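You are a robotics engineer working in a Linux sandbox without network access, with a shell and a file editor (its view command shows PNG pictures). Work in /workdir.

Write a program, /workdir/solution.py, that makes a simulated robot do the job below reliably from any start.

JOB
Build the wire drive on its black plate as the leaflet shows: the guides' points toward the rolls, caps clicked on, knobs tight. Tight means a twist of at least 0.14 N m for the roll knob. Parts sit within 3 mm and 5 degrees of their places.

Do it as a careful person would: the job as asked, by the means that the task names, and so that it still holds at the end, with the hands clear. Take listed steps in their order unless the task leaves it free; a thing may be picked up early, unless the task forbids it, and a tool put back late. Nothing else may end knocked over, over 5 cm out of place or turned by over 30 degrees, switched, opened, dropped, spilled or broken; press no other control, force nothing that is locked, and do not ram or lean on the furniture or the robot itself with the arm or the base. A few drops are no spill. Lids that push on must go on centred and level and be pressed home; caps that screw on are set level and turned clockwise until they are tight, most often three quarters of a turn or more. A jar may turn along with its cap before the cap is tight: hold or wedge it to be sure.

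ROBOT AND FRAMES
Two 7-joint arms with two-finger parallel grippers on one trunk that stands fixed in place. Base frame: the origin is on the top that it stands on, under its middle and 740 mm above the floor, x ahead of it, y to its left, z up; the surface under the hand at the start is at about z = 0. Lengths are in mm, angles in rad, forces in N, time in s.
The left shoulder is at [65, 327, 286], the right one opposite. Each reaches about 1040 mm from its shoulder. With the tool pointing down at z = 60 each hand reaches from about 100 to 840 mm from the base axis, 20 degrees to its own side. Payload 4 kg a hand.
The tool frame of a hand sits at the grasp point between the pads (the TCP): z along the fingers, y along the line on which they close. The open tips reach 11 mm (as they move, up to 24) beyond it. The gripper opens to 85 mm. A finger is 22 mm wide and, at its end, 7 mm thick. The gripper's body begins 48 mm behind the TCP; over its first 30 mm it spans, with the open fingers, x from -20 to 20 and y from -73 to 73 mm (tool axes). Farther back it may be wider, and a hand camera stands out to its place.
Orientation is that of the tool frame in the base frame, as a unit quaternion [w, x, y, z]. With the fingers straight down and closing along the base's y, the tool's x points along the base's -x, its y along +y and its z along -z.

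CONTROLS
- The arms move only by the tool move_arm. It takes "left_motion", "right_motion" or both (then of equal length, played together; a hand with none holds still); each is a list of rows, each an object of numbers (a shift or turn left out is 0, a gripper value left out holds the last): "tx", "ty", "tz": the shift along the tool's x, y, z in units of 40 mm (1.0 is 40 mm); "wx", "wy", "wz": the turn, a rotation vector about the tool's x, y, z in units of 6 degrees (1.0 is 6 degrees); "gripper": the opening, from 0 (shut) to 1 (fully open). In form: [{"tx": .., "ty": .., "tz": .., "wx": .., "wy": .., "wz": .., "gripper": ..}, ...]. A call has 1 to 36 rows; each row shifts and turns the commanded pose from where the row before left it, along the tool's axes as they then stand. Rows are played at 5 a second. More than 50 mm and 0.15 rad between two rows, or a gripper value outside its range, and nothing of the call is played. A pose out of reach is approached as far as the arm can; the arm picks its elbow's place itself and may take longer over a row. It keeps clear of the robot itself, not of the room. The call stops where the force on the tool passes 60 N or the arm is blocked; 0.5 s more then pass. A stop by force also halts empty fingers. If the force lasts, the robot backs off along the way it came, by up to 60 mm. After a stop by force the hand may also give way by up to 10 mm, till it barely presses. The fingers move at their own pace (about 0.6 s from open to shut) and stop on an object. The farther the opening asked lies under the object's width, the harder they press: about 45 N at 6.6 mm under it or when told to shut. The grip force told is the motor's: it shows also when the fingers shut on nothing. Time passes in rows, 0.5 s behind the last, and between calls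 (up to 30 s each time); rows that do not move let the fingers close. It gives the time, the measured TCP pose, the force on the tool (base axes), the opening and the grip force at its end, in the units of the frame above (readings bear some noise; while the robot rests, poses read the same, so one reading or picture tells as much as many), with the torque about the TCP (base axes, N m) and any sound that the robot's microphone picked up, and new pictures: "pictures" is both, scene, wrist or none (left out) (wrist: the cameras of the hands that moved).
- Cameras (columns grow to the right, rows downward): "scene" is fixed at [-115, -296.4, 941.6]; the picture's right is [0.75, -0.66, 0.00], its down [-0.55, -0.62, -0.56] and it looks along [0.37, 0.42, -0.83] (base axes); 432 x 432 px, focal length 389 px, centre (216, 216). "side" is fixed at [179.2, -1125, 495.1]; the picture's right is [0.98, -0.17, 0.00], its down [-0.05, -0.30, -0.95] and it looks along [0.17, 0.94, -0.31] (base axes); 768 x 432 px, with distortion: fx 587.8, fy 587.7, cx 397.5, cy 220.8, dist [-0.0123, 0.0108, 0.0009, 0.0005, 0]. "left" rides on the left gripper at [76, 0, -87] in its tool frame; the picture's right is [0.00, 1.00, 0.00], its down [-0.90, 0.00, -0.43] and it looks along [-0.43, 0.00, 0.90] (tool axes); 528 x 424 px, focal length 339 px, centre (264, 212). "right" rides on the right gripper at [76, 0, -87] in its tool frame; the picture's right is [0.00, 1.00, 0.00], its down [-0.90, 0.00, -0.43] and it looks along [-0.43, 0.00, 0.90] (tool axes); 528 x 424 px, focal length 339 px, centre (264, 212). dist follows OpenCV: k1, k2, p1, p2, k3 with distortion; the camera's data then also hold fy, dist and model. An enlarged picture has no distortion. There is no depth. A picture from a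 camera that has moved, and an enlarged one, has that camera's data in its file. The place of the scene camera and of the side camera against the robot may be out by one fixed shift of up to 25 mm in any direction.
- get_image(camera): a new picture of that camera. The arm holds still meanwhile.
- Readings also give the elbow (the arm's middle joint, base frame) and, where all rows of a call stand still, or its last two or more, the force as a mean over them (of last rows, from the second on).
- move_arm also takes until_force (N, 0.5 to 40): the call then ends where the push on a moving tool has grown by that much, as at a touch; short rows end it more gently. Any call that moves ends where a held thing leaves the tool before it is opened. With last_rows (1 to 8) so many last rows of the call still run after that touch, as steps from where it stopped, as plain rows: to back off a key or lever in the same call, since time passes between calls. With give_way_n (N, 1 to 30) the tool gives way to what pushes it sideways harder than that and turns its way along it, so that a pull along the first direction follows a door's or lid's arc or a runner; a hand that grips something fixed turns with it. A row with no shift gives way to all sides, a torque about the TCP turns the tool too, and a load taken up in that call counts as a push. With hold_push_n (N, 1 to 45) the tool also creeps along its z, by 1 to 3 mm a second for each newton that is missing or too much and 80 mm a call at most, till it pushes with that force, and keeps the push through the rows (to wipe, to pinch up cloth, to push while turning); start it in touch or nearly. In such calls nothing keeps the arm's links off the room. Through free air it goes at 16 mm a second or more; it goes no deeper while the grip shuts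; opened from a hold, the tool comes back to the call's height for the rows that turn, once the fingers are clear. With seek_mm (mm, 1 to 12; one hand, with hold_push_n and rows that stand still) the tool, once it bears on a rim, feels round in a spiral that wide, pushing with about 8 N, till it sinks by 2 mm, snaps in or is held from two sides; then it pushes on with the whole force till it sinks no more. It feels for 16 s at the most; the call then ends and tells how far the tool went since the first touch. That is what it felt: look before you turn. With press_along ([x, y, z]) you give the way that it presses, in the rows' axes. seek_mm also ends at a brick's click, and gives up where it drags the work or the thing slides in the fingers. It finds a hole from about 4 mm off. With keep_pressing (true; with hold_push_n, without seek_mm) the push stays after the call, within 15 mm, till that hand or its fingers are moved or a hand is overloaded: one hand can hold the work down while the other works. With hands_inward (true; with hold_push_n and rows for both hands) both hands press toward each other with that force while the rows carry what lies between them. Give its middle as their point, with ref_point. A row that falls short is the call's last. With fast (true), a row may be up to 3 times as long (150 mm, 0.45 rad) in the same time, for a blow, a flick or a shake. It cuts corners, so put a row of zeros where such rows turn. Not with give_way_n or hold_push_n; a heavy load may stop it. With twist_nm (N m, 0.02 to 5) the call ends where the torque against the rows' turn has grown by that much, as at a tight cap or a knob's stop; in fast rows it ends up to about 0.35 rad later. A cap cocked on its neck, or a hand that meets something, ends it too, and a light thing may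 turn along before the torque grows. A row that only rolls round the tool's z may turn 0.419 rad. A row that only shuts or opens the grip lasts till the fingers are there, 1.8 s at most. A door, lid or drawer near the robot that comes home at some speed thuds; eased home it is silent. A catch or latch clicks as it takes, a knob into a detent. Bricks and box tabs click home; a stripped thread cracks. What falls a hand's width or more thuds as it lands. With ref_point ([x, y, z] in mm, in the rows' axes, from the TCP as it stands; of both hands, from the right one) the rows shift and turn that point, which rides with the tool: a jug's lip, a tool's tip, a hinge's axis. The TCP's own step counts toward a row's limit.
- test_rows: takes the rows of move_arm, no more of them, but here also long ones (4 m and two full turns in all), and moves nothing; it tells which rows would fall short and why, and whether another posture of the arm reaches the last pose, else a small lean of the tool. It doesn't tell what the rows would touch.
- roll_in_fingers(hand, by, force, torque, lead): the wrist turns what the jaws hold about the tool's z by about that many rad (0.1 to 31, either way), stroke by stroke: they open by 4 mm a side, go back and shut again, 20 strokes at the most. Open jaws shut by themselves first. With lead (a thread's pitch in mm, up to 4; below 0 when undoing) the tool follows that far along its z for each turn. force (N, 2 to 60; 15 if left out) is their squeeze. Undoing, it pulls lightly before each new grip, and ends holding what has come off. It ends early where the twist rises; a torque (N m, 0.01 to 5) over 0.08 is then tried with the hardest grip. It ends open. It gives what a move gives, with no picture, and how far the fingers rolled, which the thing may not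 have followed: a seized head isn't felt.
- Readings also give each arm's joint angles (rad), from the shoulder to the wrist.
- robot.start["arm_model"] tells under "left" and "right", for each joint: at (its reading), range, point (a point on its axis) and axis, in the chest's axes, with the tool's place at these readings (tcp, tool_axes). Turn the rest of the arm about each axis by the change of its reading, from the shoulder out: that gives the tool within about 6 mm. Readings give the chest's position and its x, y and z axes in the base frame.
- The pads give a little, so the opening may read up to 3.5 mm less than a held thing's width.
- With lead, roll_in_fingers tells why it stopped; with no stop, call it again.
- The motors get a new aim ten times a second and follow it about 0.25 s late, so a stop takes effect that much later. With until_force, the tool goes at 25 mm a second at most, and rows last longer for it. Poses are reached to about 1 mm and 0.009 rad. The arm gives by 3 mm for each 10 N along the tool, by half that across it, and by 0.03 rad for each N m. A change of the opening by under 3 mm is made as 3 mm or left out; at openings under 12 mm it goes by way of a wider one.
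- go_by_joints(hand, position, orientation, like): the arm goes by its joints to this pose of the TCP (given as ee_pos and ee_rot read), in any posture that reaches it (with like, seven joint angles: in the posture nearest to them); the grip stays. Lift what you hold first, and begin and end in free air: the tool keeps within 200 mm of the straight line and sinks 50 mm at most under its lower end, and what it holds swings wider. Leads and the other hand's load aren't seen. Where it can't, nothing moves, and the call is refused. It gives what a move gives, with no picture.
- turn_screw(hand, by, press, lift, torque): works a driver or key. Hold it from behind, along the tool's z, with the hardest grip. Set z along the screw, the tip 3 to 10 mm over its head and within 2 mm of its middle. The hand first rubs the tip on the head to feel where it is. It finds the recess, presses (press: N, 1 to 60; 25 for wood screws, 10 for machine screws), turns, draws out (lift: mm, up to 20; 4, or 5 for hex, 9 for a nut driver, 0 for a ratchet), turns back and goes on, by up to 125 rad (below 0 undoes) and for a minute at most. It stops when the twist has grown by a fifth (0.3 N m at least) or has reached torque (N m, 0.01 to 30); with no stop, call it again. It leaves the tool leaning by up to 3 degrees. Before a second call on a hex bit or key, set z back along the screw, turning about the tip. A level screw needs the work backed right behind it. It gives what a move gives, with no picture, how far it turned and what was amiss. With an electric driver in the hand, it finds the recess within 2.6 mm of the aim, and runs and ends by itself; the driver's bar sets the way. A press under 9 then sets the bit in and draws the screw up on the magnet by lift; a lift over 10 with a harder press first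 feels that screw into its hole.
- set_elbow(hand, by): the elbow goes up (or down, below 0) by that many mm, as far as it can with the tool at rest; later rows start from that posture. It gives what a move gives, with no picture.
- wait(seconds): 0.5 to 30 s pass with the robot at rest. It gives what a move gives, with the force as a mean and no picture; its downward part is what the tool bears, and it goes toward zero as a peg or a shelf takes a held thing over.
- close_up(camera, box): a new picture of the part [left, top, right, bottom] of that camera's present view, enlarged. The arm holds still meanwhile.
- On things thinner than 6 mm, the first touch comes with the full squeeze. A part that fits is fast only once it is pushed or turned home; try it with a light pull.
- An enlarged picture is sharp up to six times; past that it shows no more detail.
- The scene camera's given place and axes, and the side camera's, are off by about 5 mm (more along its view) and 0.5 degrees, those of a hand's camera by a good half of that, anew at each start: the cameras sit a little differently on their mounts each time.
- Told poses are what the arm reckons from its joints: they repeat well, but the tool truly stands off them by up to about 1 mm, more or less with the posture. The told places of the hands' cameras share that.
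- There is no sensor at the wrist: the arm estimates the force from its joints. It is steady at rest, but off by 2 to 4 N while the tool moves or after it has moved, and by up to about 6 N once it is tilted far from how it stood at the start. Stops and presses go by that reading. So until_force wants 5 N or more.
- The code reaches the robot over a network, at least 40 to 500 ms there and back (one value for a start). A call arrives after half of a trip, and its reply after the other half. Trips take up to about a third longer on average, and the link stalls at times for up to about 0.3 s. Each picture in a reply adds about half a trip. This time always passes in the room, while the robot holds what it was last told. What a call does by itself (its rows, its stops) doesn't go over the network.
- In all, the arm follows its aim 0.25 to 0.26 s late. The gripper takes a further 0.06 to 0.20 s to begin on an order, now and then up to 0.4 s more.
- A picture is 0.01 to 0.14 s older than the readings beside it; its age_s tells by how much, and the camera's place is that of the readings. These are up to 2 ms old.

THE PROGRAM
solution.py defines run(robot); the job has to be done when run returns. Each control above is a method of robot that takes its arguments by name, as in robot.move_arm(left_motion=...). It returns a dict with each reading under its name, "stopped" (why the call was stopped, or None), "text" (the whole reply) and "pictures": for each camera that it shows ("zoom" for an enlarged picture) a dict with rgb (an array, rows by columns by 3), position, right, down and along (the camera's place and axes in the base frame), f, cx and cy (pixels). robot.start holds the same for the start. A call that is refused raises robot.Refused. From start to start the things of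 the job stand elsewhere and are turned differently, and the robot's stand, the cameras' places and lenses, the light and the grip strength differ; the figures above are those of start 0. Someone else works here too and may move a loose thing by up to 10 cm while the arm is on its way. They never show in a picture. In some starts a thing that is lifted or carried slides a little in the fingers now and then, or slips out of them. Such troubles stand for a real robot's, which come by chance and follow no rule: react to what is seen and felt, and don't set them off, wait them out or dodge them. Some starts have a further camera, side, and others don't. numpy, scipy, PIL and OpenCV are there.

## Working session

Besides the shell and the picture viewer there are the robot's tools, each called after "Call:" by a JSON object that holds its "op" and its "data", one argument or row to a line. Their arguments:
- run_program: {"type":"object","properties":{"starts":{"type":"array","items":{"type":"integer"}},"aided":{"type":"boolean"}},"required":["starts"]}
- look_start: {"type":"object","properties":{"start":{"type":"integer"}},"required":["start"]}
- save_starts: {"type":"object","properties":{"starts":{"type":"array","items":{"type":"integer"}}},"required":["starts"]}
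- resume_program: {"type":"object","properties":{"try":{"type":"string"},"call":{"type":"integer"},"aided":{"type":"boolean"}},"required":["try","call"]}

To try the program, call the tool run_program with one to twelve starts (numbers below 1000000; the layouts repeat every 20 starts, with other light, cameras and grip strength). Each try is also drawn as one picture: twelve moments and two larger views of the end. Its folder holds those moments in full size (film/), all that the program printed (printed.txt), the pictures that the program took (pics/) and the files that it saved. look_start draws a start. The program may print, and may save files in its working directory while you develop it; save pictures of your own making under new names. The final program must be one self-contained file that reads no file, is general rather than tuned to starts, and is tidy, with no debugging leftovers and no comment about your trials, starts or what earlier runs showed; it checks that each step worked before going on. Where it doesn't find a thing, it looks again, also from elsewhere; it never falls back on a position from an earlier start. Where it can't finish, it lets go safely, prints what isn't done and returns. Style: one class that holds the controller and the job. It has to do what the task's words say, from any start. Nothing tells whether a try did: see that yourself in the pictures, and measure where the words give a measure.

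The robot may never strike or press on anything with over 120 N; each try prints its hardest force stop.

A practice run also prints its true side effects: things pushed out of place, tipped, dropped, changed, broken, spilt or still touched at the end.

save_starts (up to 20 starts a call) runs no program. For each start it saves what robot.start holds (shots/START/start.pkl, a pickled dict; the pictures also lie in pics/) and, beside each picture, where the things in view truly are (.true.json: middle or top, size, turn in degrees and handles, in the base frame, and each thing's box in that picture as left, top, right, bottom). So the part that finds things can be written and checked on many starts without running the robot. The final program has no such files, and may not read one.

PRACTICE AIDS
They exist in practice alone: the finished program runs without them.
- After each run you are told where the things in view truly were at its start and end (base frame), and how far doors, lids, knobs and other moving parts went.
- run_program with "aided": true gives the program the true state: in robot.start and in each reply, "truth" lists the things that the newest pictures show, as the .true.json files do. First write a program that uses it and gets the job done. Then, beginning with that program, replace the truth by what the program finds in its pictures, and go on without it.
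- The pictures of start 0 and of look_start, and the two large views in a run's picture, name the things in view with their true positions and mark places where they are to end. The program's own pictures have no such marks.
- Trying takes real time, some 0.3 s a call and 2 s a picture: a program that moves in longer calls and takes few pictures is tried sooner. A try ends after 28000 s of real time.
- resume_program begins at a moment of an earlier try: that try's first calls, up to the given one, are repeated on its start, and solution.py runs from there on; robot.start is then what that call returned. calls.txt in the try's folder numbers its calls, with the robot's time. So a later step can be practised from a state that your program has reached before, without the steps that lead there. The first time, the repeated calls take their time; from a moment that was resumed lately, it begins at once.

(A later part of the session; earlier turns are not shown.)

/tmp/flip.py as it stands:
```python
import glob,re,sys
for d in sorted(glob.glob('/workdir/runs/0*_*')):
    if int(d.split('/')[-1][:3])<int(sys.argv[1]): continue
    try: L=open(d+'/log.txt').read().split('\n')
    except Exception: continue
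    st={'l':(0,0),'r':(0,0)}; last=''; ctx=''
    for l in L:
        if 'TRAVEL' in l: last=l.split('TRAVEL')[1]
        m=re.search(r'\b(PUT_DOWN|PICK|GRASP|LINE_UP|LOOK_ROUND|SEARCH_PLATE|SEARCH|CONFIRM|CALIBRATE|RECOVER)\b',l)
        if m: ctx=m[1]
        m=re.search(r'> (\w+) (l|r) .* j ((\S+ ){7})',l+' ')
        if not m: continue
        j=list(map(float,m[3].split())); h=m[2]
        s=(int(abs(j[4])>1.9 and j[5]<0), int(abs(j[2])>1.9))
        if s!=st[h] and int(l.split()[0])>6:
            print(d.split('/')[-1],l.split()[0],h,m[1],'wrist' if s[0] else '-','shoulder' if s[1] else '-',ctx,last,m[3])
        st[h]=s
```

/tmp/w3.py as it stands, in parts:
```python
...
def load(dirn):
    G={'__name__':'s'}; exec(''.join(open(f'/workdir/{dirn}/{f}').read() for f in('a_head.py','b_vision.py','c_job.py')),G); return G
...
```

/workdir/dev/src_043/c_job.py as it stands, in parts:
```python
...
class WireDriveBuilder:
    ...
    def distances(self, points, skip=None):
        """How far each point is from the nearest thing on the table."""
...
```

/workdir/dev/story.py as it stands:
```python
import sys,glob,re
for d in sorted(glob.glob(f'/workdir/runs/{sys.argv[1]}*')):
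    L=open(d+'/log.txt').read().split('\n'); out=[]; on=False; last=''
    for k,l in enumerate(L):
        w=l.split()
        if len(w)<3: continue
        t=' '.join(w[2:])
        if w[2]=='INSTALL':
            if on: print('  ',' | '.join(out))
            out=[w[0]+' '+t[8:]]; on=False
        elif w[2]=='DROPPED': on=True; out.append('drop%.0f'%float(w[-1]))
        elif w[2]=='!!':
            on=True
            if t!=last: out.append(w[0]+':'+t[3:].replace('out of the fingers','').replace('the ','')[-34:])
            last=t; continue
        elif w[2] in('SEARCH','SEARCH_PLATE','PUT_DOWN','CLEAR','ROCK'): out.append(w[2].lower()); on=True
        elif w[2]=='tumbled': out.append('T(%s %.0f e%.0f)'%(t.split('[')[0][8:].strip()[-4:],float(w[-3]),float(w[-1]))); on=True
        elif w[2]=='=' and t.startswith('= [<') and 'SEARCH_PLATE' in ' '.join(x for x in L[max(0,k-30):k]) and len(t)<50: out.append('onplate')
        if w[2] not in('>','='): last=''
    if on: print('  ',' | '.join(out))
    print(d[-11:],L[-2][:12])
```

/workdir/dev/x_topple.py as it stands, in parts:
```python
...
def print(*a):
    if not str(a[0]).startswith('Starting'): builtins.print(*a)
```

Call:
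{"op": "run_program", "data": {
  "starts": [111,112,113,114,115,116,117,118,119,120,121,122]
}}

```text
start 111: the program ran to its end; ended at 1124 s after 389 calls; force stops 0; side effects: none; picture: runs/044_start111/film.png
truly, at the start (base frame, mm): drive gear middle [459.0, 328.0, 12.0], turned -76.0 degrees; roll gear middle [490.0, 34.0, 12.0], turned 16.0 degrees; grooved feed roll middle [306.0, -175.0, 7.0], turned 8.0 degrees; roll gear middle [475.0, 436.0, 12.0], turned -79.0 degrees; grooved feed roll middle [515.0, -242.0, 7.0], turned 21.0 degrees; roll gear middle [361.0, 377.0, 12.0], turned 72.0 degrees; plain feed roll middle [386.0, -219.0, 7.0], turned 81.0 degrees; roll gear middle [362.0, 158.0, 12.0], turned 43.0 degrees; plain feed roll middle [283.0, -368.0, 7.0], turned 134.0 degrees; inlet wire guide middle [207.0, 242.0, 21.0], turned 136.0 degrees; middle wire guide middle [223.0, 83.0, 21.0], turned -139.0 degrees; outlet wire guide middle [91.0, 198.0, 21.0], turned -28.0 degrees; roll knob middle [506.0, -331.0, 14.0], turned -46.0 degrees; roll knob middle [442.0, -223.0, 14.0], turned 3.0 degrees; axle cap middle [382.0, -420.0, 8.0], turned 170.0 degrees; axle cap middle [451.0, -381.0, 8.0], turned -36.0 degrees
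truly, at the end (base frame, mm): drive gear middle [342.0, -10.0, 62.0], turned -90.0 degrees; roll gear middle [415.0, -45.0, 62.0], turned 3.0 degrees; grooved feed roll middle [373.0, 25.0, 67.0], turned -22.0 degrees; roll gear middle [415.0, 25.0, 62.0], turned -35.0 degrees; grooved feed roll middle [374.0, -45.0, 67.0], turned 124.0 degrees; roll gear middle [374.0, -45.0, 62.0], turned 118.0 degrees; plain feed roll middle [415.0, 25.0, 67.0], turned 83.0 degrees; roll gear middle [373.0, 25.0, 62.0], turned 43.0 degrees; plain feed roll middle [415.0, -45.0, 67.0], turned -148.0 degrees; inlet wire guide middle [394.0, 64.0, 71.0], turned -90.0 degrees; middle wire guide middle [394.0, -10.0, 71.0], turned 90.0 degrees; outlet wire guide middle [394.0, -83.0, 71.0], turned 90.0 degrees; roll knob middle [374.0, -45.0, 88.0], turned -42.0 degrees; roll knob middle [373.0, 25.0, 88.0], turned 5.0 degrees; axle cap middle [414.0, 25.0, 82.0], turned 166.0 degrees; axle cap middle [415.0, -45.0, 82.0], turned -44.0 degrees
calls 389 t 1123.4 cpu 24 troubles []

start 112: the program ran to its end; ended at 1102 s after 403 calls; force stops 0; side effects: none; picture: runs/044_start112/film.png
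truly, at the start (base frame, mm): drive gear middle [243.0, 56.0, 12.0], turned -127.0 degrees; roll gear middle [500.0, 318.0, 12.0], turned -88.0 degrees; grooved feed roll middle [261.0, -144.0, 7.0], turned -135.0 degrees; roll gear middle [274.0, 171.0, 12.0], turned -15.0 degrees; grooved feed roll middle [437.0, -289.0, 7.0], turned 114.0 degrees; roll gear middle [485.0, 82.0, 12.0], turned 65.0 degrees; plain feed roll middle [132.0, -237.0, 7.0], turned 87.0 degrees; roll gear middle [417.0, 174.0, 12.0], turned -123.0 degrees; plain feed roll middle [186.0, -392.0, 7.0], turned -126.0 degrees; inlet wire guide middle [533.0, 381.0, 21.0], turned -127.0 degrees; middle wire guide middle [433.0, 255.0, 21.0], turned 93.0 degrees; outlet wire guide middle [409.0, 324.0, 21.0], turned 136.0 degrees; roll knob middle [308.0, -295.0, 14.0], turned -62.0 degrees; roll knob middle [342.0, -469.0, 14.0], turned -139.0 degrees; axle cap middle [587.0, -356.0, 8.0], turned 79.0 degrees; axle cap middle [374.0, -168.0, 8.0], turned 180.0 degrees
truly, at the end (base frame, mm): drive gear middle [342.0, -10.0, 62.0], turned -90.0 degrees; roll gear middle [415.0, -45.0, 62.0], turned -115.0 degrees; grooved feed roll middle [374.0, 25.0, 67.0], turned -121.0 degrees; roll gear middle [373.0, 25.0, 62.0], turned 16.0 degrees; grooved feed roll middle [373.0, -45.0, 67.0], turned -143.0 degrees; roll gear middle [415.0, 26.0, 62.0], turned 61.0 degrees; plain feed roll middle [415.0, 26.0, 67.0], turned 87.0 degrees; roll gear middle [373.0, -45.0, 62.0], turned -153.0 degrees; plain feed roll middle [415.0, -45.0, 67.0], turned -66.0 degrees; inlet wire guide middle [394.0, 63.0, 71.0], turned -90.0 degrees; middle wire guide middle [394.0, -10.0, 71.0], turned 90.0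 degrees; outlet wire guide middle [394.0, -83.0, 71.0], turned 90.0 degrees; roll knob middle [374.0, -45.0, 88.0], turned -58.0 degrees; roll knob middle [373.0, 25.0, 88.0], turned -137.0 degrees; axle cap middle [342.0, -10.0, 82.0], turned 138.0 degrees; axle cap middle [415.0, -45.0, 82.0], turned 180.0 degrees
Starting over with the right knob: the knob isn't where it was seen.
calls 403 t 1102.4 cpu 50 troubles []

start 113: the program ran to its end; ended at 1095 s after 399 calls; force stops 0; side effects: none; picture: runs/044_start113/film.png
truly, at the start (base frame, mm): drive gear middle [330.0, 348.0, 12.0], turned 87.0 degrees; roll gear middle [313.0, 501.0, 12.0], turned -98.0 degrees; grooved feed roll middle [279.0, -139.0, 7.0], turned -130.0 degrees; roll gear middle [547.0, 270.0, 12.0], turned 147.0 degrees; grooved feed roll middle [349.0, -143.0, 7.0], turned -87.0 degrees; roll gear middle [251.0, 26.0, 12.0], turned -62.0 degrees; plain feed roll middle [166.0, -252.0, 7.0], turned -149.0 degrees; roll gear middle [156.0, 91.0, 12.0], turned 146.0 degrees; plain feed roll middle [389.0, -245.0, 7.0], turned -119.0 degrees; inlet wire guide middle [458.0, 242.0, 21.0], turned -5.0 degrees; middle wire guide middle [401.0, 482.0, 21.0], turned -69.0 degrees; outlet wire guide middle [272.0, 232.0, 21.0], turned 123.0 degrees; roll knob middle [449.0, -57.0, 14.0], turned 92.0 degrees; roll knob middle [487.0, -206.0, 14.0], turned -71.0 degrees; axle cap middle [127.0, -74.0, 8.0], turned -70.0 degrees; axle cap middle [254.0, -39.0, 8.0], turned 78.0 degrees
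truly, at the end (base frame, mm): drive gear middle [342.0, 90.0, 62.0], turned 90.0 degrees; roll gear middle [374.0, 55.0, 62.0], turned -126.0 degrees; grooved feed roll middle [374.0, 125.0, 67.0], turned -124.0 degrees; roll gear middle [414.0, 125.0, 62.0], turned 147.0 degrees; grooved feed roll middle [374.0, 55.0, 67.0], turned -87.0 degrees; roll gear middle [374.0, 125.0, 62.0], turned -17.0 degrees; plain feed roll middle [415.0, 55.0, 67.0], turned -134.0 degrees; roll gear middle [414.0, 55.0, 62.0], turned 164.0 degrees; plain feed roll middle [414.0, 126.0, 67.0], turned -88.0 degrees; inlet wire guide middle [394.0, 163.0, 71.0], turned -90.0 degrees; middle wire guide middle [394.0, 90.0, 71.0], turned -90.0 degrees; outlet wire guide middle [394.0, 17.0, 71.0], turned 90.0 degrees; roll knob middle [373.0, 125.0, 88.0], turned 94.0 degrees; roll knob middle [373.0, 55.0, 88.0], turned -24.0 degrees; axle cap middle [414.0, 55.0, 82.0], turned -64.0 degrees; axle cap middle [414.0, 125.0, 82.0], turned 47.0 degrees
calls 399 t 1094.5 cpu 24 troubles []

start 114: the program ran to its end; ended at 1167 s after 425 calls; force stops 0; side effects: none; picture: runs/044_start114/film.png
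truly, at the start (base frame, mm): drive gear middle [342.0, 186.0, 12.0], turned 32.0 degrees; roll gear middle [242.0, 59.0, 12.0], turned -133.0 degrees; grooved feed roll middle [116.0, -230.0, 7.0], turned 51.0 degrees; roll gear middle [107.0, 7.0, 12.0], turned 72.0 degrees; grooved feed roll middle [147.0, -146.0, 7.0], turned 112.0 degrees; roll gear middle [206.0, 245.0, 12.0], turned 98.0 degrees; plain feed roll middle [355.0, -401.0, 7.0], turned 62.0 degrees; roll gear middle [338.0, 94.0, 12.0], turned 164.0 degrees; plain feed roll middle [283.0, -370.0, 7.0], turned 151.0 degrees; inlet wire guide middle [374.0, 324.0, 21.0], turned 131.0 degrees; outlet wire guide middle [255.0, 160.0, 21.0], turned 84.0 degrees; roll knob middle [251.0, -254.0, 14.0], turned -129.0 degrees; roll knob middle [183.0, -236.0, 14.0], turned 28.0 degrees; axle cap middle [469.0, -401.0, 8.0], turned 134.0 degrees; axle cap middle [302.0, -254.0, 8.0], turned -179.0 degrees; axle cap middle [305.0, -500.0, 8.0], turned 157.0 degrees
truly, at the end (base frame, mm): drive gear middle [242.0, -110.0, 62.0], turned 0.0 degrees; roll gear middle [273.0, -145.0, 62.0], turned -163.0 degrees; grooved feed roll middle [273.0, -146.0, 67.0], turned 36.0 degrees; roll gear middle [315.0, -145.0, 62.0], turned 74.0 degrees; grooved feed roll middle [273.0, -75.0, 67.0], turned 143.0 degrees; roll gear middle [314.0, -75.0, 62.0], turned 97.0 degrees; plain feed roll middle [314.0, -75.0, 67.0], turned 57.0 degrees; plain feed roll middle [315.0, -145.0, 67.0], turned -164.0 degrees; inlet wire guide middle [294.0, -37.0, 71.0], turned -90.0 degrees; middle wire guide middle [294.0, -110.0, 71.0], turned -90.0 degrees; outlet wire guide middle [294.0, -183.0, 71.0], turned 90.0 degrees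; roll knob middle [273.0, -75.0, 88.0], turned -129.0 degrees; roll knob middle [273.0, -145.0, 88.0], turned 35.0 degrees; axle cap middle [314.0, -75.0, 82.0], turned 135.0 degrees; axle cap middle [242.0, -110.0, 82.0], turned -179.0 degrees; axle cap middle [314.0, -145.0, 82.0], turned 158.0 degrees
calls 425 t 1166.7 cpu 28 troubles []

start 115: the program ran to its end; ended at 1128 s after 431 calls; force stops 0; side effects: none; picture: runs/044_start115/film.png
truly, at the start (base frame, mm): drive gear middle [558.0, 266.0, 12.0], turned 29.0 degrees; roll gear middle [251.0, 97.0, 12.0], turned -49.0 degrees; grooved feed roll middle [261.0, -215.0, 7.0], turned -36.0 degrees; roll gear middle [437.0, 423.0, 12.0], turned -89.0 degrees; grooved feed roll middle [189.0, -299.0, 7.0], turned -97.0 degrees; roll gear middle [220.0, 427.0, 12.0], turned 53.0 degrees; plain feed roll middle [187.0, -61.0, 7.0], turned -17.0 degrees; roll gear middle [232.0, 16.0, 12.0], turned 163.0 degrees; plain feed roll middle [377.0, -213.0, 7.0], turned -40.0 degrees; inlet wire guide middle [381.0, 172.0, 21.0], turned 58.0 degrees; middle wire guide middle [307.0, 160.0, 21.0], turned 114.0 degrees; outlet wire guide middle [337.0, 239.0, 21.0], turned 161.0 degrees; roll knob middle [197.0, -196.0, 14.0], turned -162.0 degrees; roll knob middle [482.0, -265.0, 14.0], turned -98.0 degrees; axle cap middle [213.0, -425.0, 8.0], turned -34.0 degrees; axle cap middle [352.0, -355.0, 8.0], turned -37.0 degrees
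truly, at the end (base frame, mm): drive gear middle [342.0, -10.0, 62.0], turned 0.0 degrees; roll gear middle [373.0, -45.0, 62.0], turned 26.0 degrees; grooved feed roll middle [374.0, 24.0, 67.0], turned 145.0 degrees; roll gear middle [414.0, 25.0, 62.0], turned -44.0 degrees; grooved feed roll middle [373.0, -45.0, 67.0], turned -67.0 degrees; roll gear middle [415.0, -45.0, 62.0], turned 12.0 degrees; plain feed roll middle [415.0, -45.0, 67.0], turned -12.0 degrees; roll gear middle [374.0, 25.0, 62.0], turned 167.0 degrees; plain feed roll middle [414.0, 25.0, 67.0], turned -74.0 degrees; inlet wire guide middle [394.0, 63.0, 71.0], turned -90.0 degrees; middle wire guide middle [394.0, -10.0, 71.0], turned -90.0 degrees; outlet wire guide middle [394.0, -82.0, 71.0], turned 90.0 degrees; roll knob middle [373.0, 25.0, 88.0], turned 31.0 degrees; roll knob middle [374.0, -45.0, 88.0], turned -52.0 degrees; axle cap middle [342.0, -10.0, 82.0], turned -34.0 degrees; axle cap middle [415.0, -45.0, 82.0], turned -37.0 degrees
Starting over with the left plain roll: the plain roll slipped out of the fingers.
calls 431 t 1127.6 cpu 26 troubles []

start 116: the program ran to its end; ended at 1198 s after 418 calls; force stops 0; side effects: none; picture: runs/044_start116/film.png
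truly, at the start (base frame, mm): drive gear middle [542.0, 196.0, 12.0], turned 145.0 degrees; roll gear middle [410.0, 218.0, 12.0], turned 42.0 degrees; grooved feed roll middle [130.0, -144.0, 7.0], turned -120.0 degrees; roll gear middle [186.0, 47.0, 12.0], turned 163.0 degrees; grooved feed roll middle [271.0, -306.0, 7.0], turned 15.0 degrees; roll gear middle [486.0, 297.0, 12.0], turned 84.0 degrees; plain feed roll middle [214.0, -121.0, 7.0], turned -175.0 degrees; roll gear middle [346.0, 387.0, 12.0], turned -98.0 degrees; plain feed roll middle [420.0, -247.0, 7.0], turned -85.0 degrees; inlet wire guide middle [280.0, 421.0, 21.0], turned 49.0 degrees; middle wire guide middle [372.0, 316.0, 21.0], turned 56.0 degrees; outlet wire guide middle [609.0, 295.0, 21.0], turned 18.0 degrees; roll knob middle [491.0, -200.0, 14.0], turned 142.0 degrees; roll knob middle [486.0, -119.0, 14.0], turned -49.0 degrees; axle cap middle [269.0, -201.0, 8.0], turned -54.0 degrees; axle cap middle [220.0, -376.0, 8.0], turned 134.0 degrees
truly, at the end (base frame, mm): drive gear middle [342.0, -10.0, 62.0], turned -180.0 degrees; roll gear middle [374.0, -45.0, 62.0], turned 72.0 degrees; grooved feed roll middle [374.0, 26.0, 67.0], turned 90.0 degrees; roll gear middle [374.0, 25.0, 62.0], turned 163.0 degrees; grooved feed roll middle [373.0, -45.0, 67.0], turned 13.0 degrees; roll gear middle [414.0, 25.0, 62.0], turned 128.0 degrees; plain feed roll middle [415.0, 25.0, 67.0], turned -145.0 degrees; roll gear middle [414.0, -45.0, 62.0], turned -98.0 degrees; plain feed roll middle [414.0, -45.0, 67.0], turned 19.0 degrees; inlet wire guide middle [394.0, 63.0, 71.0], turned -90.0 degrees; middle wire guide middle [394.0, -10.0, 71.0], turned 90.0 degrees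; outlet wire guide middle [394.0, -83.0, 71.0], turned 90.0 degrees; roll knob middle [373.0, -45.0, 88.0], turned -170.0 degrees; roll knob middle [373.0, 25.0, 88.0], turned -46.0 degrees; axle cap middle [414.0, -45.0, 82.0], turned 7.0 degrees; axle cap middle [342.0, -10.0, 82.0], turned 134.0 degrees
calls 418 t 1198.3 cpu 27 troubles []

start 117: the program ran to its end; ended at 1283 s after 487 calls; force stops 0; side effects: none; picture: runs/044_start117/film.png
truly, at the start (base frame, mm): drive gear middle [143.0, 166.0, 12.0], turned 69.0 degrees; roll gear middle [409.0, 38.0, 12.0], turned -170.0 degrees; grooved feed roll middle [191.0, -187.0, 7.0], turned 166.0 degrees; roll gear middle [156.0, 326.0, 12.0], turned 62.0 degrees; grooved feed roll middle [133.0, 17.0, 7.0], turned -111.0 degrees; roll gear middle [370.0, 295.0, 12.0], turned -46.0 degrees; plain feed roll middle [157.0, -448.0, 7.0], turned 103.0 degrees; roll gear middle [345.0, 207.0, 12.0], turned 91.0 degrees; plain feed roll middle [136.0, -117.0, 7.0], turned -28.0 degrees; inlet wire guide middle [251.0, 245.0, 21.0], turned 87.0 degrees; middle wire guide middle [184.0, 92.0, 21.0], turned 69.0 degrees; outlet wire guide middle [291.0, 376.0, 21.0], turned 8.0 degrees; roll knob middle [476.0, -296.0, 14.0], turned 17.0 degrees; roll knob middle [393.0, -76.0, 14.0], turned 169.0 degrees; axle cap middle [261.0, -237.0, 8.0], turned 83.0 degrees; axle cap middle [333.0, -473.0, 8.0], turned 74.0 degrees
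truly, at the end (base frame, mm): drive gear middle [242.0, -10.0, 62.0], turned 90.0 degrees; roll gear middle [314.0, 25.0, 62.0], turned -140.0 degrees; grooved feed roll middle [273.0, -44.0, 67.0], turned 167.0 degrees; roll gear middle [315.0, -45.0, 62.0], turned 61.0 degrees; grooved feed roll middle [273.0, 24.0, 67.0], turned -98.0 degrees; roll gear middle [273.0, -45.0, 62.0], turned -1.0 degrees; plain feed roll middle [315.0, -45.0, 67.0], turned -177.0 degrees; roll gear middle [273.0, 25.0, 62.0], turned 136.0 degrees; plain feed roll middle [314.0, 25.0, 67.0], turned 33.0 degrees; inlet wire guide middle [294.0, 63.0, 71.0], turned -90.0 degrees; middle wire guide middle [294.0, -10.0, 71.0], turned -90.0 degrees; outlet wire guide middle [294.0, -83.0, 71.0], turned 89.0 degrees; roll knob middle [273.0, -45.0, 88.0], turned 64.0 degrees; roll knob middle [273.0, 25.0, 88.0], turned 170.0 degrees; axle cap middle [314.0, 25.0, 82.0], turned 101.0 degrees; axle cap middle [314.0, -45.0, 82.0], turned 149.0 degrees
Starting over with the right knob: the knob isn't where it was seen.
calls 487 t 1283.3 cpu 50 troubles []

start 118: the program ran to its end; ended at 1153 s after 438 calls; force stops 0; side effects: none; picture: runs/044_start118/film.png
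truly, at the start (base frame, mm): drive gear middle [334.0, 112.0, 12.0], turned -137.0 degrees; roll gear middle [396.0, 357.0, 12.0], turned -160.0 degrees; grooved feed roll middle [487.0, -150.0, 7.0], turned 38.0 degrees; roll gear middle [127.0, 85.0, 12.0], turned 0.0 degrees; grooved feed roll middle [154.0, -268.0, 7.0], turned -141.0 degrees; roll gear middle [284.0, 225.0, 12.0], turned -175.0 degrees; plain feed roll middle [199.0, -111.0, 7.0], turned -174.0 degrees; roll gear middle [137.0, 224.0, 12.0], turned 122.0 degrees; plain feed roll middle [397.0, -486.0, 7.0], turned 51.0 degrees; inlet wire guide middle [450.0, 54.0, 21.0], turned -95.0 degrees; middle wire guide middle [483.0, 143.0, 21.0], turned 173.0 degrees; outlet wire guide middle [493.0, -80.0, 21.0], turned 118.0 degrees; roll knob middle [352.0, -297.0, 14.0], turned -113.0 degrees; roll knob middle [148.0, -402.0, 14.0], turned -23.0 degrees; axle cap middle [174.0, -181.0, 8.0], turned -60.0 degrees; axle cap middle [423.0, -334.0, 8.0], turned 96.0 degrees
truly, at the end (base frame, mm): drive gear middle [342.0, -110.0, 62.0], turned -90.0 degrees; roll gear middle [414.0, -75.0, 62.0], turned 168.0 degrees; grooved feed roll middle [374.0, -145.0, 67.0], turned -100.0 degrees; roll gear middle [374.0, -75.0, 62.0], turned 15.0 degrees; grooved feed roll middle [374.0, -75.0, 67.0], turned -125.0 degrees; roll gear middle [374.0, -145.0, 62.0], turned 154.0 degrees; plain feed roll middle [415.0, -144.0, 67.0], turned 21.0 degrees; roll gear middle [415.0, -145.0, 62.0], turned 120.0 degrees; plain feed roll middle [414.0, -76.0, 67.0], turned 95.0 degrees; inlet wire guide middle [394.0, -37.0, 71.0], turned -89.0 degrees; middle wire guide middle [394.0, -109.0, 71.0], turned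 -90.0 degrees; outlet wire guide middle [394.0, -183.0, 71.0], turned 90.0 degrees; roll knob middle [374.0, -75.0, 88.0], turned -111.0 degrees; roll knob middle [374.0, -145.0, 88.0], turned -8.0 degrees; axle cap middle [342.0, -110.0, 82.0], turned -30.0 degrees; axle cap middle [415.0, -145.0, 82.0], turned 95.0 degrees
calls 438 t 1153.3 cpu 49 troubles []

start 119: the program ran to its end; ended at 1144 s after 404 calls; force stops 0; side effects: none; picture: runs/044_start119/film.png
truly, at the start (base frame, mm): drive gear middle [376.0, 247.0, 12.0], turned -107.0 degrees; roll gear middle [221.0, 244.0, 12.0], turned -43.0 degrees; grooved feed roll middle [155.0, -129.0, 7.0], turned -33.0 degrees; roll gear middle [253.0, 80.0, 12.0], turned -80.0 degrees; grooved feed roll middle [242.0, -539.0, 7.0], turned 40.0 degrees; roll gear middle [338.0, 63.0, 12.0], turned 85.0 degrees; plain feed roll middle [224.0, -323.0, 7.0], turned 118.0 degrees; roll gear middle [124.0, 89.0, 12.0], turned 40.0 degrees; plain feed roll middle [81.0, -82.0, 7.0], turned 124.0 degrees; inlet wire guide middle [133.0, 11.0, 21.0], turned -5.0 degrees; middle wire guide middle [270.0, 129.0, 21.0], turned 5.0 degrees; outlet wire guide middle [99.0, 188.0, 21.0], turned 80.0 degrees; roll knob middle [153.0, -387.0, 14.0], turned -43.0 degrees; roll knob middle [478.0, -416.0, 14.0], turned -38.0 degrees; axle cap middle [104.0, -204.0, 8.0], turned 25.0 degrees; axle cap middle [302.0, -409.0, 8.0], turned -2.0 degrees
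truly, at the end (base frame, mm): drive gear middle [242.0, -110.0, 62.0], turned -90.0 degrees; roll gear middle [314.0, -145.0, 62.0], turned -43.0 degrees; grooved feed roll middle [274.0, -75.0, 67.0], turned -33.0 degrees; roll gear middle [274.0, -75.0, 62.0], turned -81.0 degrees; grooved feed roll middle [273.0, -145.0, 67.0], turned 100.0 degrees; roll gear middle [273.0, -145.0, 62.0], turned 130.0 degrees; plain feed roll middle [314.0, -145.0, 67.0], turned 121.0 degrees; roll gear middle [315.0, -75.0, 62.0], turned 40.0 degrees; plain feed roll middle [315.0, -75.0, 67.0], turned -146.0 degrees; inlet wire guide middle [294.0, -37.0, 71.0], turned -90.0 degrees; middle wire guide middle [294.0, -110.0, 71.0], turned 90.0 degrees; outlet wire guide middle [294.0, -183.0, 71.0], turned 90.0 degrees; roll knob middle [273.0, -145.0, 88.0], turned -26.0 degrees; roll knob middle [273.0, -75.0, 88.0], turned -21.0 degrees; axle cap middle [314.0, -145.0, 82.0], turned 10.0 degrees; axle cap middle [242.0, -110.0, 82.0], turned 42.0 degrees
calls 404 t 1143.6 cpu 23 troubles []

start 120: the program ran to its end; ended at 1094 s after 400 calls; force stops 0; side effects: none; picture: runs/044_start120/film.png
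truly, at the start (base frame, mm): drive gear middle [203.0, 44.0, 12.0], turned 70.0 degrees; roll gear middle [382.0, 409.0, 12.0], turned -43.0 degrees; grooved feed roll middle [422.0, -119.0, 7.0], turned 32.0 degrees; roll gear middle [280.0, 545.0, 12.0], turned 132.0 degrees; grooved feed roll middle [114.0, -76.0, 7.0], turned -138.0 degrees; roll gear middle [153.0, 138.0, 12.0], turned 49.0 degrees; plain feed roll middle [552.0, -204.0, 7.0], turned 137.0 degrees; roll gear middle [456.0, 219.0, 12.0], turned 84.0 degrees; plain feed roll middle [139.0, -216.0, 7.0], turned 78.0 degrees; inlet wire guide middle [276.0, 319.0, 21.0], turned 89.0 degrees; middle wire guide middle [555.0, 386.0, 21.0], turned 71.0 degrees; outlet wire guide middle [229.0, 142.0, 21.0], turned -172.0 degrees; roll knob middle [290.0, -129.0, 14.0], turned -48.0 degrees; roll knob middle [410.0, -314.0, 14.0], turned 60.0 degrees; axle cap middle [353.0, -86.0, 8.0], turned -173.0 degrees; axle cap middle [189.0, -41.0, 8.0], turned -24.0 degrees
truly, at the end (base frame, mm): drive gear middle [342.0, 90.0, 62.0], turned 90.0 degrees; roll gear middle [373.0, 55.0, 62.0], turned -13.0 degrees; grooved feed roll middle [374.0, 125.0, 66.0], turned 62.0 degrees; roll gear middle [415.0, 125.0, 62.0], turned 156.0 degrees; grooved feed roll middle [373.0, 55.0, 67.0], turned -139.0 degrees; roll gear middle [374.0, 125.0, 62.0], turned 92.0 degrees; plain feed roll middle [415.0, 124.0, 67.0], turned -92.0 degrees; roll gear middle [414.0, 55.0, 62.0], turned 24.0 degrees; plain feed roll middle [414.0, 55.0, 67.0], turned -111.0 degrees; inlet wire guide middle [394.0, 163.0, 71.0], turned -90.0 degrees; middle wire guide middle [394.0, 90.0, 71.0], turned 90.0 degrees; outlet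 wire guide middle [394.0, 17.0, 71.0], turned 90.0 degrees; roll knob middle [373.0, 55.0, 88.0], turned -48.0 degrees; roll knob middle [373.0, 125.0, 88.0], turned 60.0 degrees; axle cap middle [342.0, 90.0, 82.0], turned -158.0 degrees; axle cap middle [414.0, 55.0, 82.0], turned -23.0 degrees
Starting over with the back left gear: the roll gear slipped out of the fingers.
calls 400 t 1093.6 cpu 24 troubles []

start 121: the program ran to its end; ended at 1102 s after 430 calls; force stops 0; side effects: none; picture: runs/044_start121/film.png
truly, at the start (base frame, mm): drive gear middle [375.0, 172.0, 12.0], turned -26.0 degrees; roll gear middle [156.0, 290.0, 12.0], turned 38.0 degrees; grooved feed roll middle [198.0, -280.0, 7.0], turned -40.0 degrees; roll gear middle [577.0, 263.0, 12.0], turned -74.0 degrees; grooved feed roll middle [460.0, -233.0, 7.0], turned -88.0 degrees; roll gear middle [468.0, 144.0, 12.0], turned -50.0 degrees; plain feed roll middle [510.0, -411.0, 7.0], turned -88.0 degrees; roll gear middle [165.0, -40.0, 12.0], turned -22.0 degrees; plain feed roll middle [394.0, -241.0, 7.0], turned -178.0 degrees; inlet wire guide middle [220.0, 402.0, 21.0], turned 166.0 degrees; middle wire guide middle [376.0, 397.0, 21.0], turned 77.0 degrees; outlet wire guide middle [267.0, 315.0, 21.0], turned 142.0 degrees; roll knob middle [264.0, 112.0, 14.0], turned 26.0 degrees; roll knob middle [461.0, 71.0, 14.0], turned 100.0 degrees; axle cap middle [303.0, -244.0, 8.0], turned -55.0 degrees; axle cap middle [301.0, -189.0, 8.0], turned -151.0 degrees
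truly, at the end (base frame, mm): drive gear middle [342.0, -10.0, 62.0], turned -1.0 degrees; roll gear middle [414.0, -45.0, 62.0], turned -39.0 degrees; grooved feed roll middle [373.0, -45.0, 67.0], turned -100.0 degrees; roll gear middle [415.0, 25.0, 62.0], turned -124.0 degrees; grooved feed roll middle [373.0, 25.0, 67.0], turned -88.0 degrees; roll gear middle [373.0, -45.0, 62.0], turned -80.0 degrees; plain feed roll middle [415.0, -45.0, 67.0], turned -120.0 degrees; roll gear middle [373.0, 25.0, 62.0], turned 7.0 degrees; plain feed roll middle [415.0, 25.0, 67.0], turned -178.0 degrees; inlet wire guide middle [394.0, 63.0, 71.0], turned -90.0 degrees; middle wire guide middle [394.0, -10.0, 71.0], turned 90.0 degrees; outlet wire guide middle [394.0, -83.0, 71.0], turned 90.0 degrees; roll knob middle [373.0, 25.0, 88.0], turned 26.0 degrees; roll knob middle [374.0, -45.0, 88.0], turned 102.0 degrees; axle cap middle [342.0, -10.0, 82.0], turned -55.0 degrees; axle cap middle [415.0, -45.0, 82.0], turned -91.0 degrees
Starting over with the back left gear: the fingers missed the roll gear.
calls 430 t 1102.2 cpu 24 troubles []

start 122: the program ran to its end; ended at 1047 s after 399 calls; force stops 0; side effects: none; picture: runs/044_start122/film.png
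truly, at the start (base frame, mm): drive gear middle [502.0, 17.0, 12.0], turned -125.0 degrees; roll gear middle [166.0, -52.0, 12.0], turned 129.0 degrees; grooved feed roll middle [284.0, -251.0, 7.0], turned -17.0 degrees; roll gear middle [360.0, 258.0, 12.0], turned 102.0 degrees; grooved feed roll middle [204.0, -322.0, 7.0], turned 21.0 degrees; roll gear middle [330.0, 162.0, 12.0], turned -95.0 degrees; plain feed roll middle [514.0, -134.0, 7.0], turned -179.0 degrees; roll gear middle [510.0, 110.0, 12.0], turned 133.0 degrees; plain feed roll middle [515.0, -389.0, 7.0], turned -53.0 degrees; inlet wire guide middle [562.0, 312.0, 21.0], turned -78.0 degrees; middle wire guide middle [430.0, 93.0, 21.0], turned -171.0 degrees; outlet wire guide middle [282.0, -13.0, 21.0], turned -154.0 degrees; roll knob middle [253.0, -74.0, 14.0], turned -142.0 degrees; roll knob middle [268.0, -318.0, 14.0], turned 89.0 degrees; axle cap middle [220.0, -174.0, 8.0], turned -23.0 degrees; axle cap middle [249.0, -388.0, 8.0], turned 108.0 degrees
truly, at the end (base frame, mm): drive gear middle [342.0, -110.0, 62.0], turned -88.0 degrees; grooved feed roll middle [374.0, -76.0, 67.0], turned 146.0 degrees; roll gear middle [414.0, -75.0, 62.0], turned 86.0 degrees; grooved feed roll middle [373.0, -145.0, 67.0], turned 20.0 degrees; roll gear middle [373.0, -145.0, 62.0], turned -125.0 degrees; plain feed roll middle [414.0, -145.0, 67.0], turned -149.0 degrees; roll gear middle [414.0, -145.0, 62.0], turned 133.0 degrees; plain feed roll middle [414.0, -75.0, 67.0], turned 67.0 degrees; inlet wire guide middle [394.0, -37.0, 71.0], turned -90.0 degrees; middle wire guide middle [394.0, -110.0, 71.0], turned 90.0 degrees; outlet wire guide middle [394.0, -182.0, 71.0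], turned 90.0 degrees; roll knob middle [374.0, -75.0, 88.0], turned -138.0 degrees; roll knob middle [374.0, -145.0, 88.0], turned 97.0 degrees; axle cap middle [415.0, -145.0, 82.0], turned 51.0 degrees; axle cap middle [342.0, -110.0, 82.0], turned 93.0 degrees; axle cap middle [415.0, -75.0, 82.0], turned 42.0 degrees
calls 399 t 1047.1 cpu 24 troubles []
```

```bash
cd /workdir; python3 dev/story.py 044; grep -c "other arm\|leant\|robot's body\|REFUSED" runs/044*/log.txt; python3 /tmp/flip.py 44; grep -h "out of reach" runs/044*/log.txt | grep -v "> set_" | cut -c1-260 | head; cp -r src dev/src_044
```

```text
   165 right plain roll | put_down
   217 right grooved roll | rock
44_start111  389 1123.4 
   168 right plain roll | put_down
   376 right knob | T(gear 74 e19) | T(knob 77 e19) | 379:knob isn't where it was seen
44_start112  403 1102.4 
   325 drive gear's cap | put_down
44_start113  399 1094.5 
   125 back right gear | put_down
   178 right plain roll | put_down | rock
   275 middle guide | put_down
44_start114  425 1166.7 
   127 back right gear | put_down
   164 left plain roll | 173:plain roll slipped 
   195 right plain roll | rock
   353 drive gear's cap | put_down
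44_start115  431 1127.6 
   231 inlet guide | put_down
   344 drive gear's cap | put_down
44_start116  418 1198.3 
   128 back right gear | put_down
   187 right plain roll | search | put_down
   349 outlet guide | put_down
   459 right knob | T(gear 106 e10) | T(knob 90 e18) | 462:knob isn't where it was seen
44_start117  487 1283.3 
   212 right grooved roll | put_down
   288 outlet guide | put_down
   399 right knob | T(gear 119 e7) | T(knob 0 e55) | put_down
44_start118  438 1153.3 
   364 right knob | put_down
44_start119  404 1143.6 
   112 back left gear | 120:roll gear slipped 
44_start120  400 1093.6 
   107 back left gear | 119:fingers missed roll gear
   140 back right gear | put_down
   257 inlet guide | put_down
44_start121  430 1102.2 
   328 drive gear's cap | put_down
44_start122  399 1047.1 
runs/044_start111/log.txt:0
runs/044_start112/log.txt:0
runs/044_start113/log.txt:0
runs/044_start114/log.txt:0
runs/044_start115/log.txt:0
runs/044_start116/log.txt:0
runs/044_start117/log.txt:0
runs/044_start118/log.txt:0
runs/044_start119/log.txt:0
runs/044_start120/log.txt:0
runs/044_start121/log.txt:0
runs/044_start122/log.txt:0
```

View /workdir/runs/044_start117/film.png

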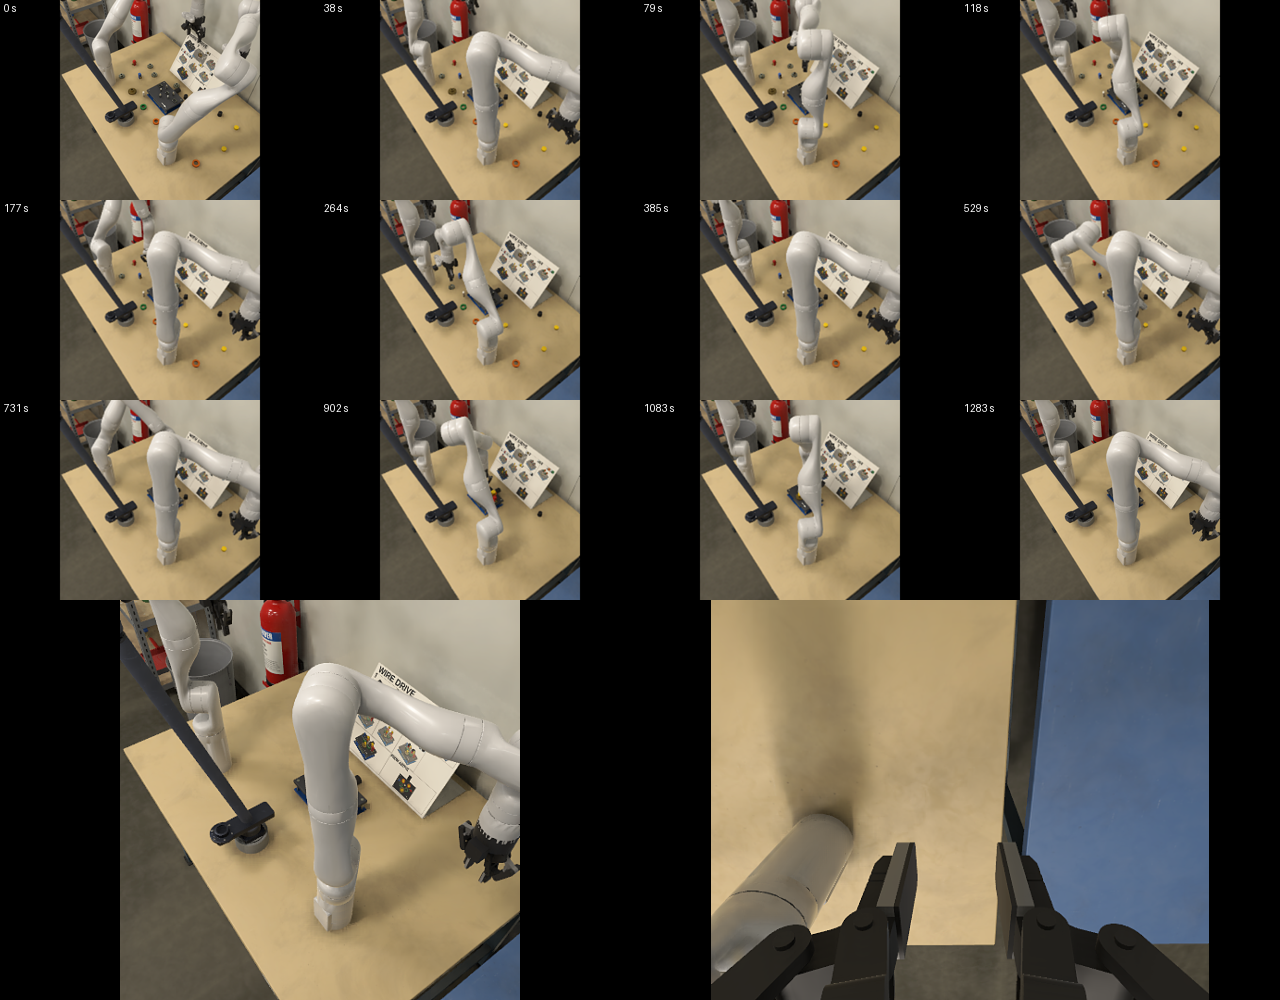

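```bash
cd /workdir; for d in runs/044*; do echo -n "$d snaps: $(grep -A3 CLICK_ON $d/log.txt | grep -c 'True.*snap') rolls: "; grep -A1 "ROLL 1" $d/log.txt | grep -o "'stopped': '[^']*'" | cut -c13-60 | tr '\n' ';'; grep -h "ROLL" -A8 $d/log.txt | grep "  = [0-9]" | awk '{printf " %s",$NF}'; echo; done; grep TEXT runs/044_start111/log.txt | tail -2 | cut -c1-700; for s in 112 117; do grep -v fit_edges runs/044_start$s/log.txt | grep -A30 "INSTALL right knob" | grep "PICK\|= \[\|!!" | cut -c1-160; done
```

```text
runs/044_start111 snaps: 3 rolls:  6.02 5.97
runs/044_start112 snaps: 3 rolls:  5.96 5.87
runs/044_start113 snaps: 3 rolls:  5.96 6.00
runs/044_start114 snaps: 3 rolls:  5.91 6.00
runs/044_start115 snaps: 3 rolls:  6.37 5.99
runs/044_start116 snaps: 3 rolls:  5.95 5.98
runs/044_start117 snaps: 3 rolls:  5.96 5.98
runs/044_start118 snaps: 3 rolls:  5.95 5.97
runs/044_start119 snaps: 3 rolls:  5.94 6.00
runs/044_start120 snaps: 3 rolls:  5.93 5.87
runs/044_start121 snaps: 3 rolls:  5.91 5.97
runs/044_start122 snaps: 3 rolls:  5.97 5.92
 384 1062.1           TEXT [t: 1062.1 fingers rolled: 15.708 strokes: 6]
 385 1112.9           TEXT [t: 1112.9 fingers rolled: 6.964 strokes: 5 stopped: the twist at the wrist rose to the torque asked for]
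 376  857.2   PICK knob G(28.2,<knob [ 278.9 -620. ]>,right,P(278.9,-620.0,40.5,y-180.0,l0.0),25,35)
 379  863.7       = [False <roll gear [447.1  23.6]>]
 379  863.7     !! the knob isn't where it was seen
 382  887.5   PICK knob G(25.7,<knob [ 307.4 -296.5]>,right,P(307.4,-296.5,40.5,y-180.0,l0.0),25,35)
 385  892.0       = [True <knob [ 308.7 -294.3]>]
 459 1026.9   PICK knob G(28.2,<knob [ 351.  -618.3]>,right,P(351.0,-618.3,40.5,y-180.0,l0.0),25,35)
 462 1033.4       = [False <roll gear [ 99.  609.2]>]
 462 1033.4     !! the knob isn't where it was seen
 465 1057.2   PICK knob G(27.5,<knob [ 475.  -296.5]>,right,P(475.0,-296.5,40.5,y-285.0,l0.0),25,35)
 468 1063.0       = [True <knob [ 475.8 -296.4]>]
```

```bash
cd /workdir; ls -t dev | head -70 | tr '\n' ' '; echo; ls shots | tr '\n' ' '; echo; ls shots/$(ls shots | head -1) shots/$(ls shots | head -1)/pics; ls /tmp/*.py | tr '\n' ' '
```

```text
src_044 src_043 x_topple.py x_untwist.py src_before_038 m1.png ways.py src_035 src_before_034 harness.py insp.py x_recover.py story.py dl.py x_tumble.py src_before_028 x_drop.py drops.py x_paths.py src_before_025 t1.py slips.py t3.py t2.py show2.py src_before_020 cover.py show.py src_before_018 pushes.py replay.py det.py build.sh vis.py p1_3.npz p1_2.npz p1_1.npz p1_0.npz fitplate0b.py overlay.py p1.npz fitplate1.py p0.npz fitplate0.py geo.py m2.png base.py mont.py 
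0 1 10 11 12 13 14 15 16 17 18 19 2 3 4 5 6 7 8 9 
shots/0:
pics
start.pkl

shots/0/pics:
000_left.json
000_left.png
000_left.true.json
000_right.json
000_right.png
000_right.true.json
000_scene.json
000_scene.png
000_scene.true.json
000_side.json
000_side.png
000_side.true.json
/tmp/a1.py /tmp/bend.py /tmp/d1.py /tmp/e1.py /tmp/e10.py /tmp/e11.py /tmp/e12.py /tmp/e13.py /tmp/e2.py /tmp/e3.py /tmp/e4.py /tmp/e5.py /tmp/e6.py /tmp/e7.py /tmp/e8.py /tmp/e9.py /tmp/ed1.py /tmp/ed2.py /tmp/ed3.py /tmp/ed4.py /tmp/ed5.py /tmp/f.py /tmp/fk.py /tmp/flip.py /tmp/fs.py /tmp/g1.py /tmp/m.py /tmp/mot.py /tmp/mot2.py /tmp/o.py /tmp/o1.py /tmp/o2.py /tmp/o3.py /tmp/o4.py /tmp/p1.py /tmp/p2.py /tmp/p3.py /tmp/pd.py /tmp/r.py /tmp/sub.py /tmp/t.py /tmp/t1.py /tmp/t2.py /tmp/t3.py /tmp/t4.py /tmp/t5.py /tmp/t6.py /tmp/v1.py /tmp/v2.py /tmp/v3.py /tmp/v4.py /tmp/v5.py /tmp/v6.py /tmp/v7.py /tmp/v8.py /tmp/v9.py /tmp/w3.py /tmp/x1.py /tmp/x2.py 
```

```bash
cd /workdir; cat dev/cover.py | head -60; python3 - <<'E'
import glob,re
for s in range(20):
    for d in sorted(glob.glob('/workdir/runs/0[34]*_start*'),reverse=True):
        if int(d.split('start')[1])%20==s:
            try: L=open(d+'/log.txt').read().split('\n')
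            except: continue
            l=[x for x in L if re.match(r'\s*\d+\s+[\d.]+   = \[\[',x) and '<' in x]
            if l:
                print(s,l[0].split('= ')[1].split('[<')[0], l[0].count('<')); break
E
```

```text
exec(open('dev/vis.py').read()); exec(open('src/c_job.py').read())
b=WireDriveBuilder.__new__(WireDriveBuilder); b.plate=np.array([376,-10,50,-90.]); b.leaflet=np.array([540,-10,0,-90.]); b.loose=[];b.built=[];b.barred=[];b.hand=None
def has(name,x,y,yaw,leans):
    kind=KINDS[name]; foot=np.array([x,y,0.]); sq='guide' in name
    for lean in leans:
      for hand in SIDES:
        for w in yaws_for(hand,foot,90,yaw) if sq else yaws_for(hand,foot,15):
            for tips,play in zip(kind.tips,(10,5)):
                pose=grip_pose(foot+tips*UP,kind.width,w,lean)
                if min(ease(hand,pose),ease(hand,raised(pose,HOVER)))<0: break
                if b.room([raised(pose,z) for z in (0,15,35,HOVER)],kind.width+play+2*sq)>1: return True
    return False
leans=eval(sys.argv[2]); name=sys.argv[1]
for y in range(680,-30,-30):
    s=''
    for x in range(-20,700,20):
        if b.distances(np.array([[x,y,5.]]))[0]<20: s+='#'; continue
        ys=range(0,90,10) if 'guide' in name else [0]
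        n=sum(not has(name,x,y,w,leans) for w in ys); s+='.' if n==0 else str(n)
    print(f'{y:4d}',s)
0 [[376.32  90.24  50.   -90.16] [510.   87.    0.  -87.5]  19
1 [[375.77  -9.76  50.   -89.93] [536.  -1.   0. -95.]  16
2 [[ 377.02 -109.82   50.    -90.26] [573.  -92.    0.  -90.6]  17
3 [[326.18  90.07  50.   -90.11] [487.  59.   0. -95.]  18
4 [[376.43  -9.37  50.   -90.05] [538.    9.    0.  -88.7]  17
5 [[324.67  -9.95  50.   -90.04] [508.  -52.    0.  -91.2]  18
6 [[326.02  39.87  50.   -89.94] [505.   42.    0.  -85.6]  18
7 [[275.78  39.94  50.   -89.95] [462.   65.    0.  -90.6]  17
8 [[375.98  90.54  50.   -89.98] [555.  113.    0.  -88.8]  18
9 [[376.19 -10.03  50.   -90.04] [572.  -12.    0.  -91.2]  17
10 [[326.38 -10.03  50.   -89.95] [496.   32.    0.  -96.2]  17
11 [[376.25 -10.65  50.   -89.91] [539.  22.   0. -90.]  17
12 [[376.31  -9.12  50.   -90.08] [555. -15.   0. -95.]  17
13 [[375.23  89.83  50.   -90.05] [537.    7.    0.  -91.9]  18
14 [[ 276.02 -109.68   50.    -89.99] [438.  -91.    0.  -96.9]  17
15 [[376.18  -9.94  50.   -90.05] [560.  -21.    0.  -88.8]  17
16 [[375.9  -10.79  50.   -89.99] [569.  -87.    0.  -88.8]  17
17 [[275.78 -10.81  50.   -90.14] [458. -30.   0. -90.]  16
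18 [[ 377.1  -109.67   50.    -89.95] [552.  -64.    0.  -91.2]  17
19 [[ 275.57 -110.27   50.    -90.21] [ 462.  -121.     0.   -88.1]  17
```

```bash
cd /workdir; head -c 700 shots/0/pics/000_scene.true.json; cat > /tmp/lay.py <<'E'
import glob,re,json,numpy as np,pickle
from types import SimpleNamespace as NS
G={'__name__':'s'}; exec(''.join(open(f'/workdir/src/{f}').read() for f in('a_head.py','b_vision.py','c_job.py')),G)
NAME={'drive gear':'drive gear','roll gear':'roll gear','grooved feed roll':'grooved roll','plain feed roll':'plain roll','inlet wire guide':'inlet guide','middle wire guide':'middle guide','outlet wire guide':'outlet guide','roll knob':'knob','axle cap':'cap'}
def layouts():
    out=[]
    for s in range(20):
        for d in sorted(glob.glob('/workdir/runs/0[34]*_start*'),reverse=True):
            if int(d.split('start')[1])%20==s:
                try: L=open(d+'/log.txt').read().split('\n')
                except: continue
                l=[x for x in L if re.match(r'\s*\d+\s+[\d.]+   = \[\[',x) and '<' in x]
                if l:
                    n=list(map(float,re.findall(r'-?\d+\.\d*',l[0].split('= ')[1].split('[<')[0]))); break
        parts={}
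        for f in glob.glob(f'/workdir/shots/{s}/pics/*.true.json'):
            T=json.load(open(f)); T=T['things'] if isinstance(T,dict) and 'things' in T else T
            for t in T:
                if t['name'] in NAME: parts[tuple(np.round(t['middle'][:2]))]=NAME[t['name']]
        out.append((np.array(n[:4]),np.array(n[4:8]),[(v,np.array([*k,0.])) for k,v in parts.items()]))
    return out
def builder(plate,leaflet):
    b=G['WireDriveBuilder'].__new__(G['WireDriveBuilder']); b.plate=plate;b.leaflet=leaflet;b.loose=[];b.built=[];b.barred=[];b.hand='left';b.hold=None;return b
if __name__=='__main__':
    gaps=[];fix=[]
    for plate,leaf,parts in layouts():
        b=builder(plate,leaf); K=G['KINDS']
        for i,(n,p) in enumerate(parts):
            fix.append((round(b.distances(p[None]+[0,0,5])[0]-K[n].reach),n,p[:2].tolist(),plate[:2].round().tolist()))
            for m,q in parts[:i]: gaps.append((round(np.linalg.norm(p-q)-K[n].reach-K[m].reach),round(np.linalg.norm(p-q)),n,m))
        print(len(parts),end=' ')
    print(); print(*sorted(gaps)[:25],sep='\n'); print(*sorted(fix)[:40],sep='\n')
E
python3 /tmp/lay.py
```

```text
{"time_s": 0.0, "things": [{"name": "drive gear", "centre": [203.0, 44.0, 12.0], "size": [52.0, 52.0, 24.0], "yaw": 70.0, "tilt": 0, "foot_top_z": [0.0, 24.0], "box": [216, 261, 237, 281]}, {"name": "roll gear", "centre": [382.0, 409.0, 12.0], "size": [40.0, 40.0, 24.0], "yaw": -43.0, "tilt": 0, "foot_top_z": [0.0, 24.0], "box": [186, 153, 200, 166]}, {"name": "grooved feed roll", "centre": [422.0, -119.0, 7.0], "size": [40.0, 40.0, 13.0], "yaw": 32.0, "tilt": 0, "foot_top_z": [0.0, 13.0], "box": [321, 257, 337, 272]}, {"name": "roll gear", "centre": [280.0, 545.0, 12.0], "size": [40.0, 40.0, 24.0], "yaw": 132.0, "tilt": 0, "foot_top_z":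 [0.0, 24.0], "box": [136, 145, 149, 157]}, {"name": "gTraceback (most recent call last):
  File "/tmp/lay.py", line 26, in <module>
    for plate,leaf,parts in layouts():
                            ~~~~~~~^^
  File "/tmp/lay.py", line 19, in layouts
    if t['name'] in NAME: parts[tuple(np.round(t['middle'][:2]))]=NAME[t['name']]
                                               ~^^^^^^^^^^
KeyError: 'middle'
```

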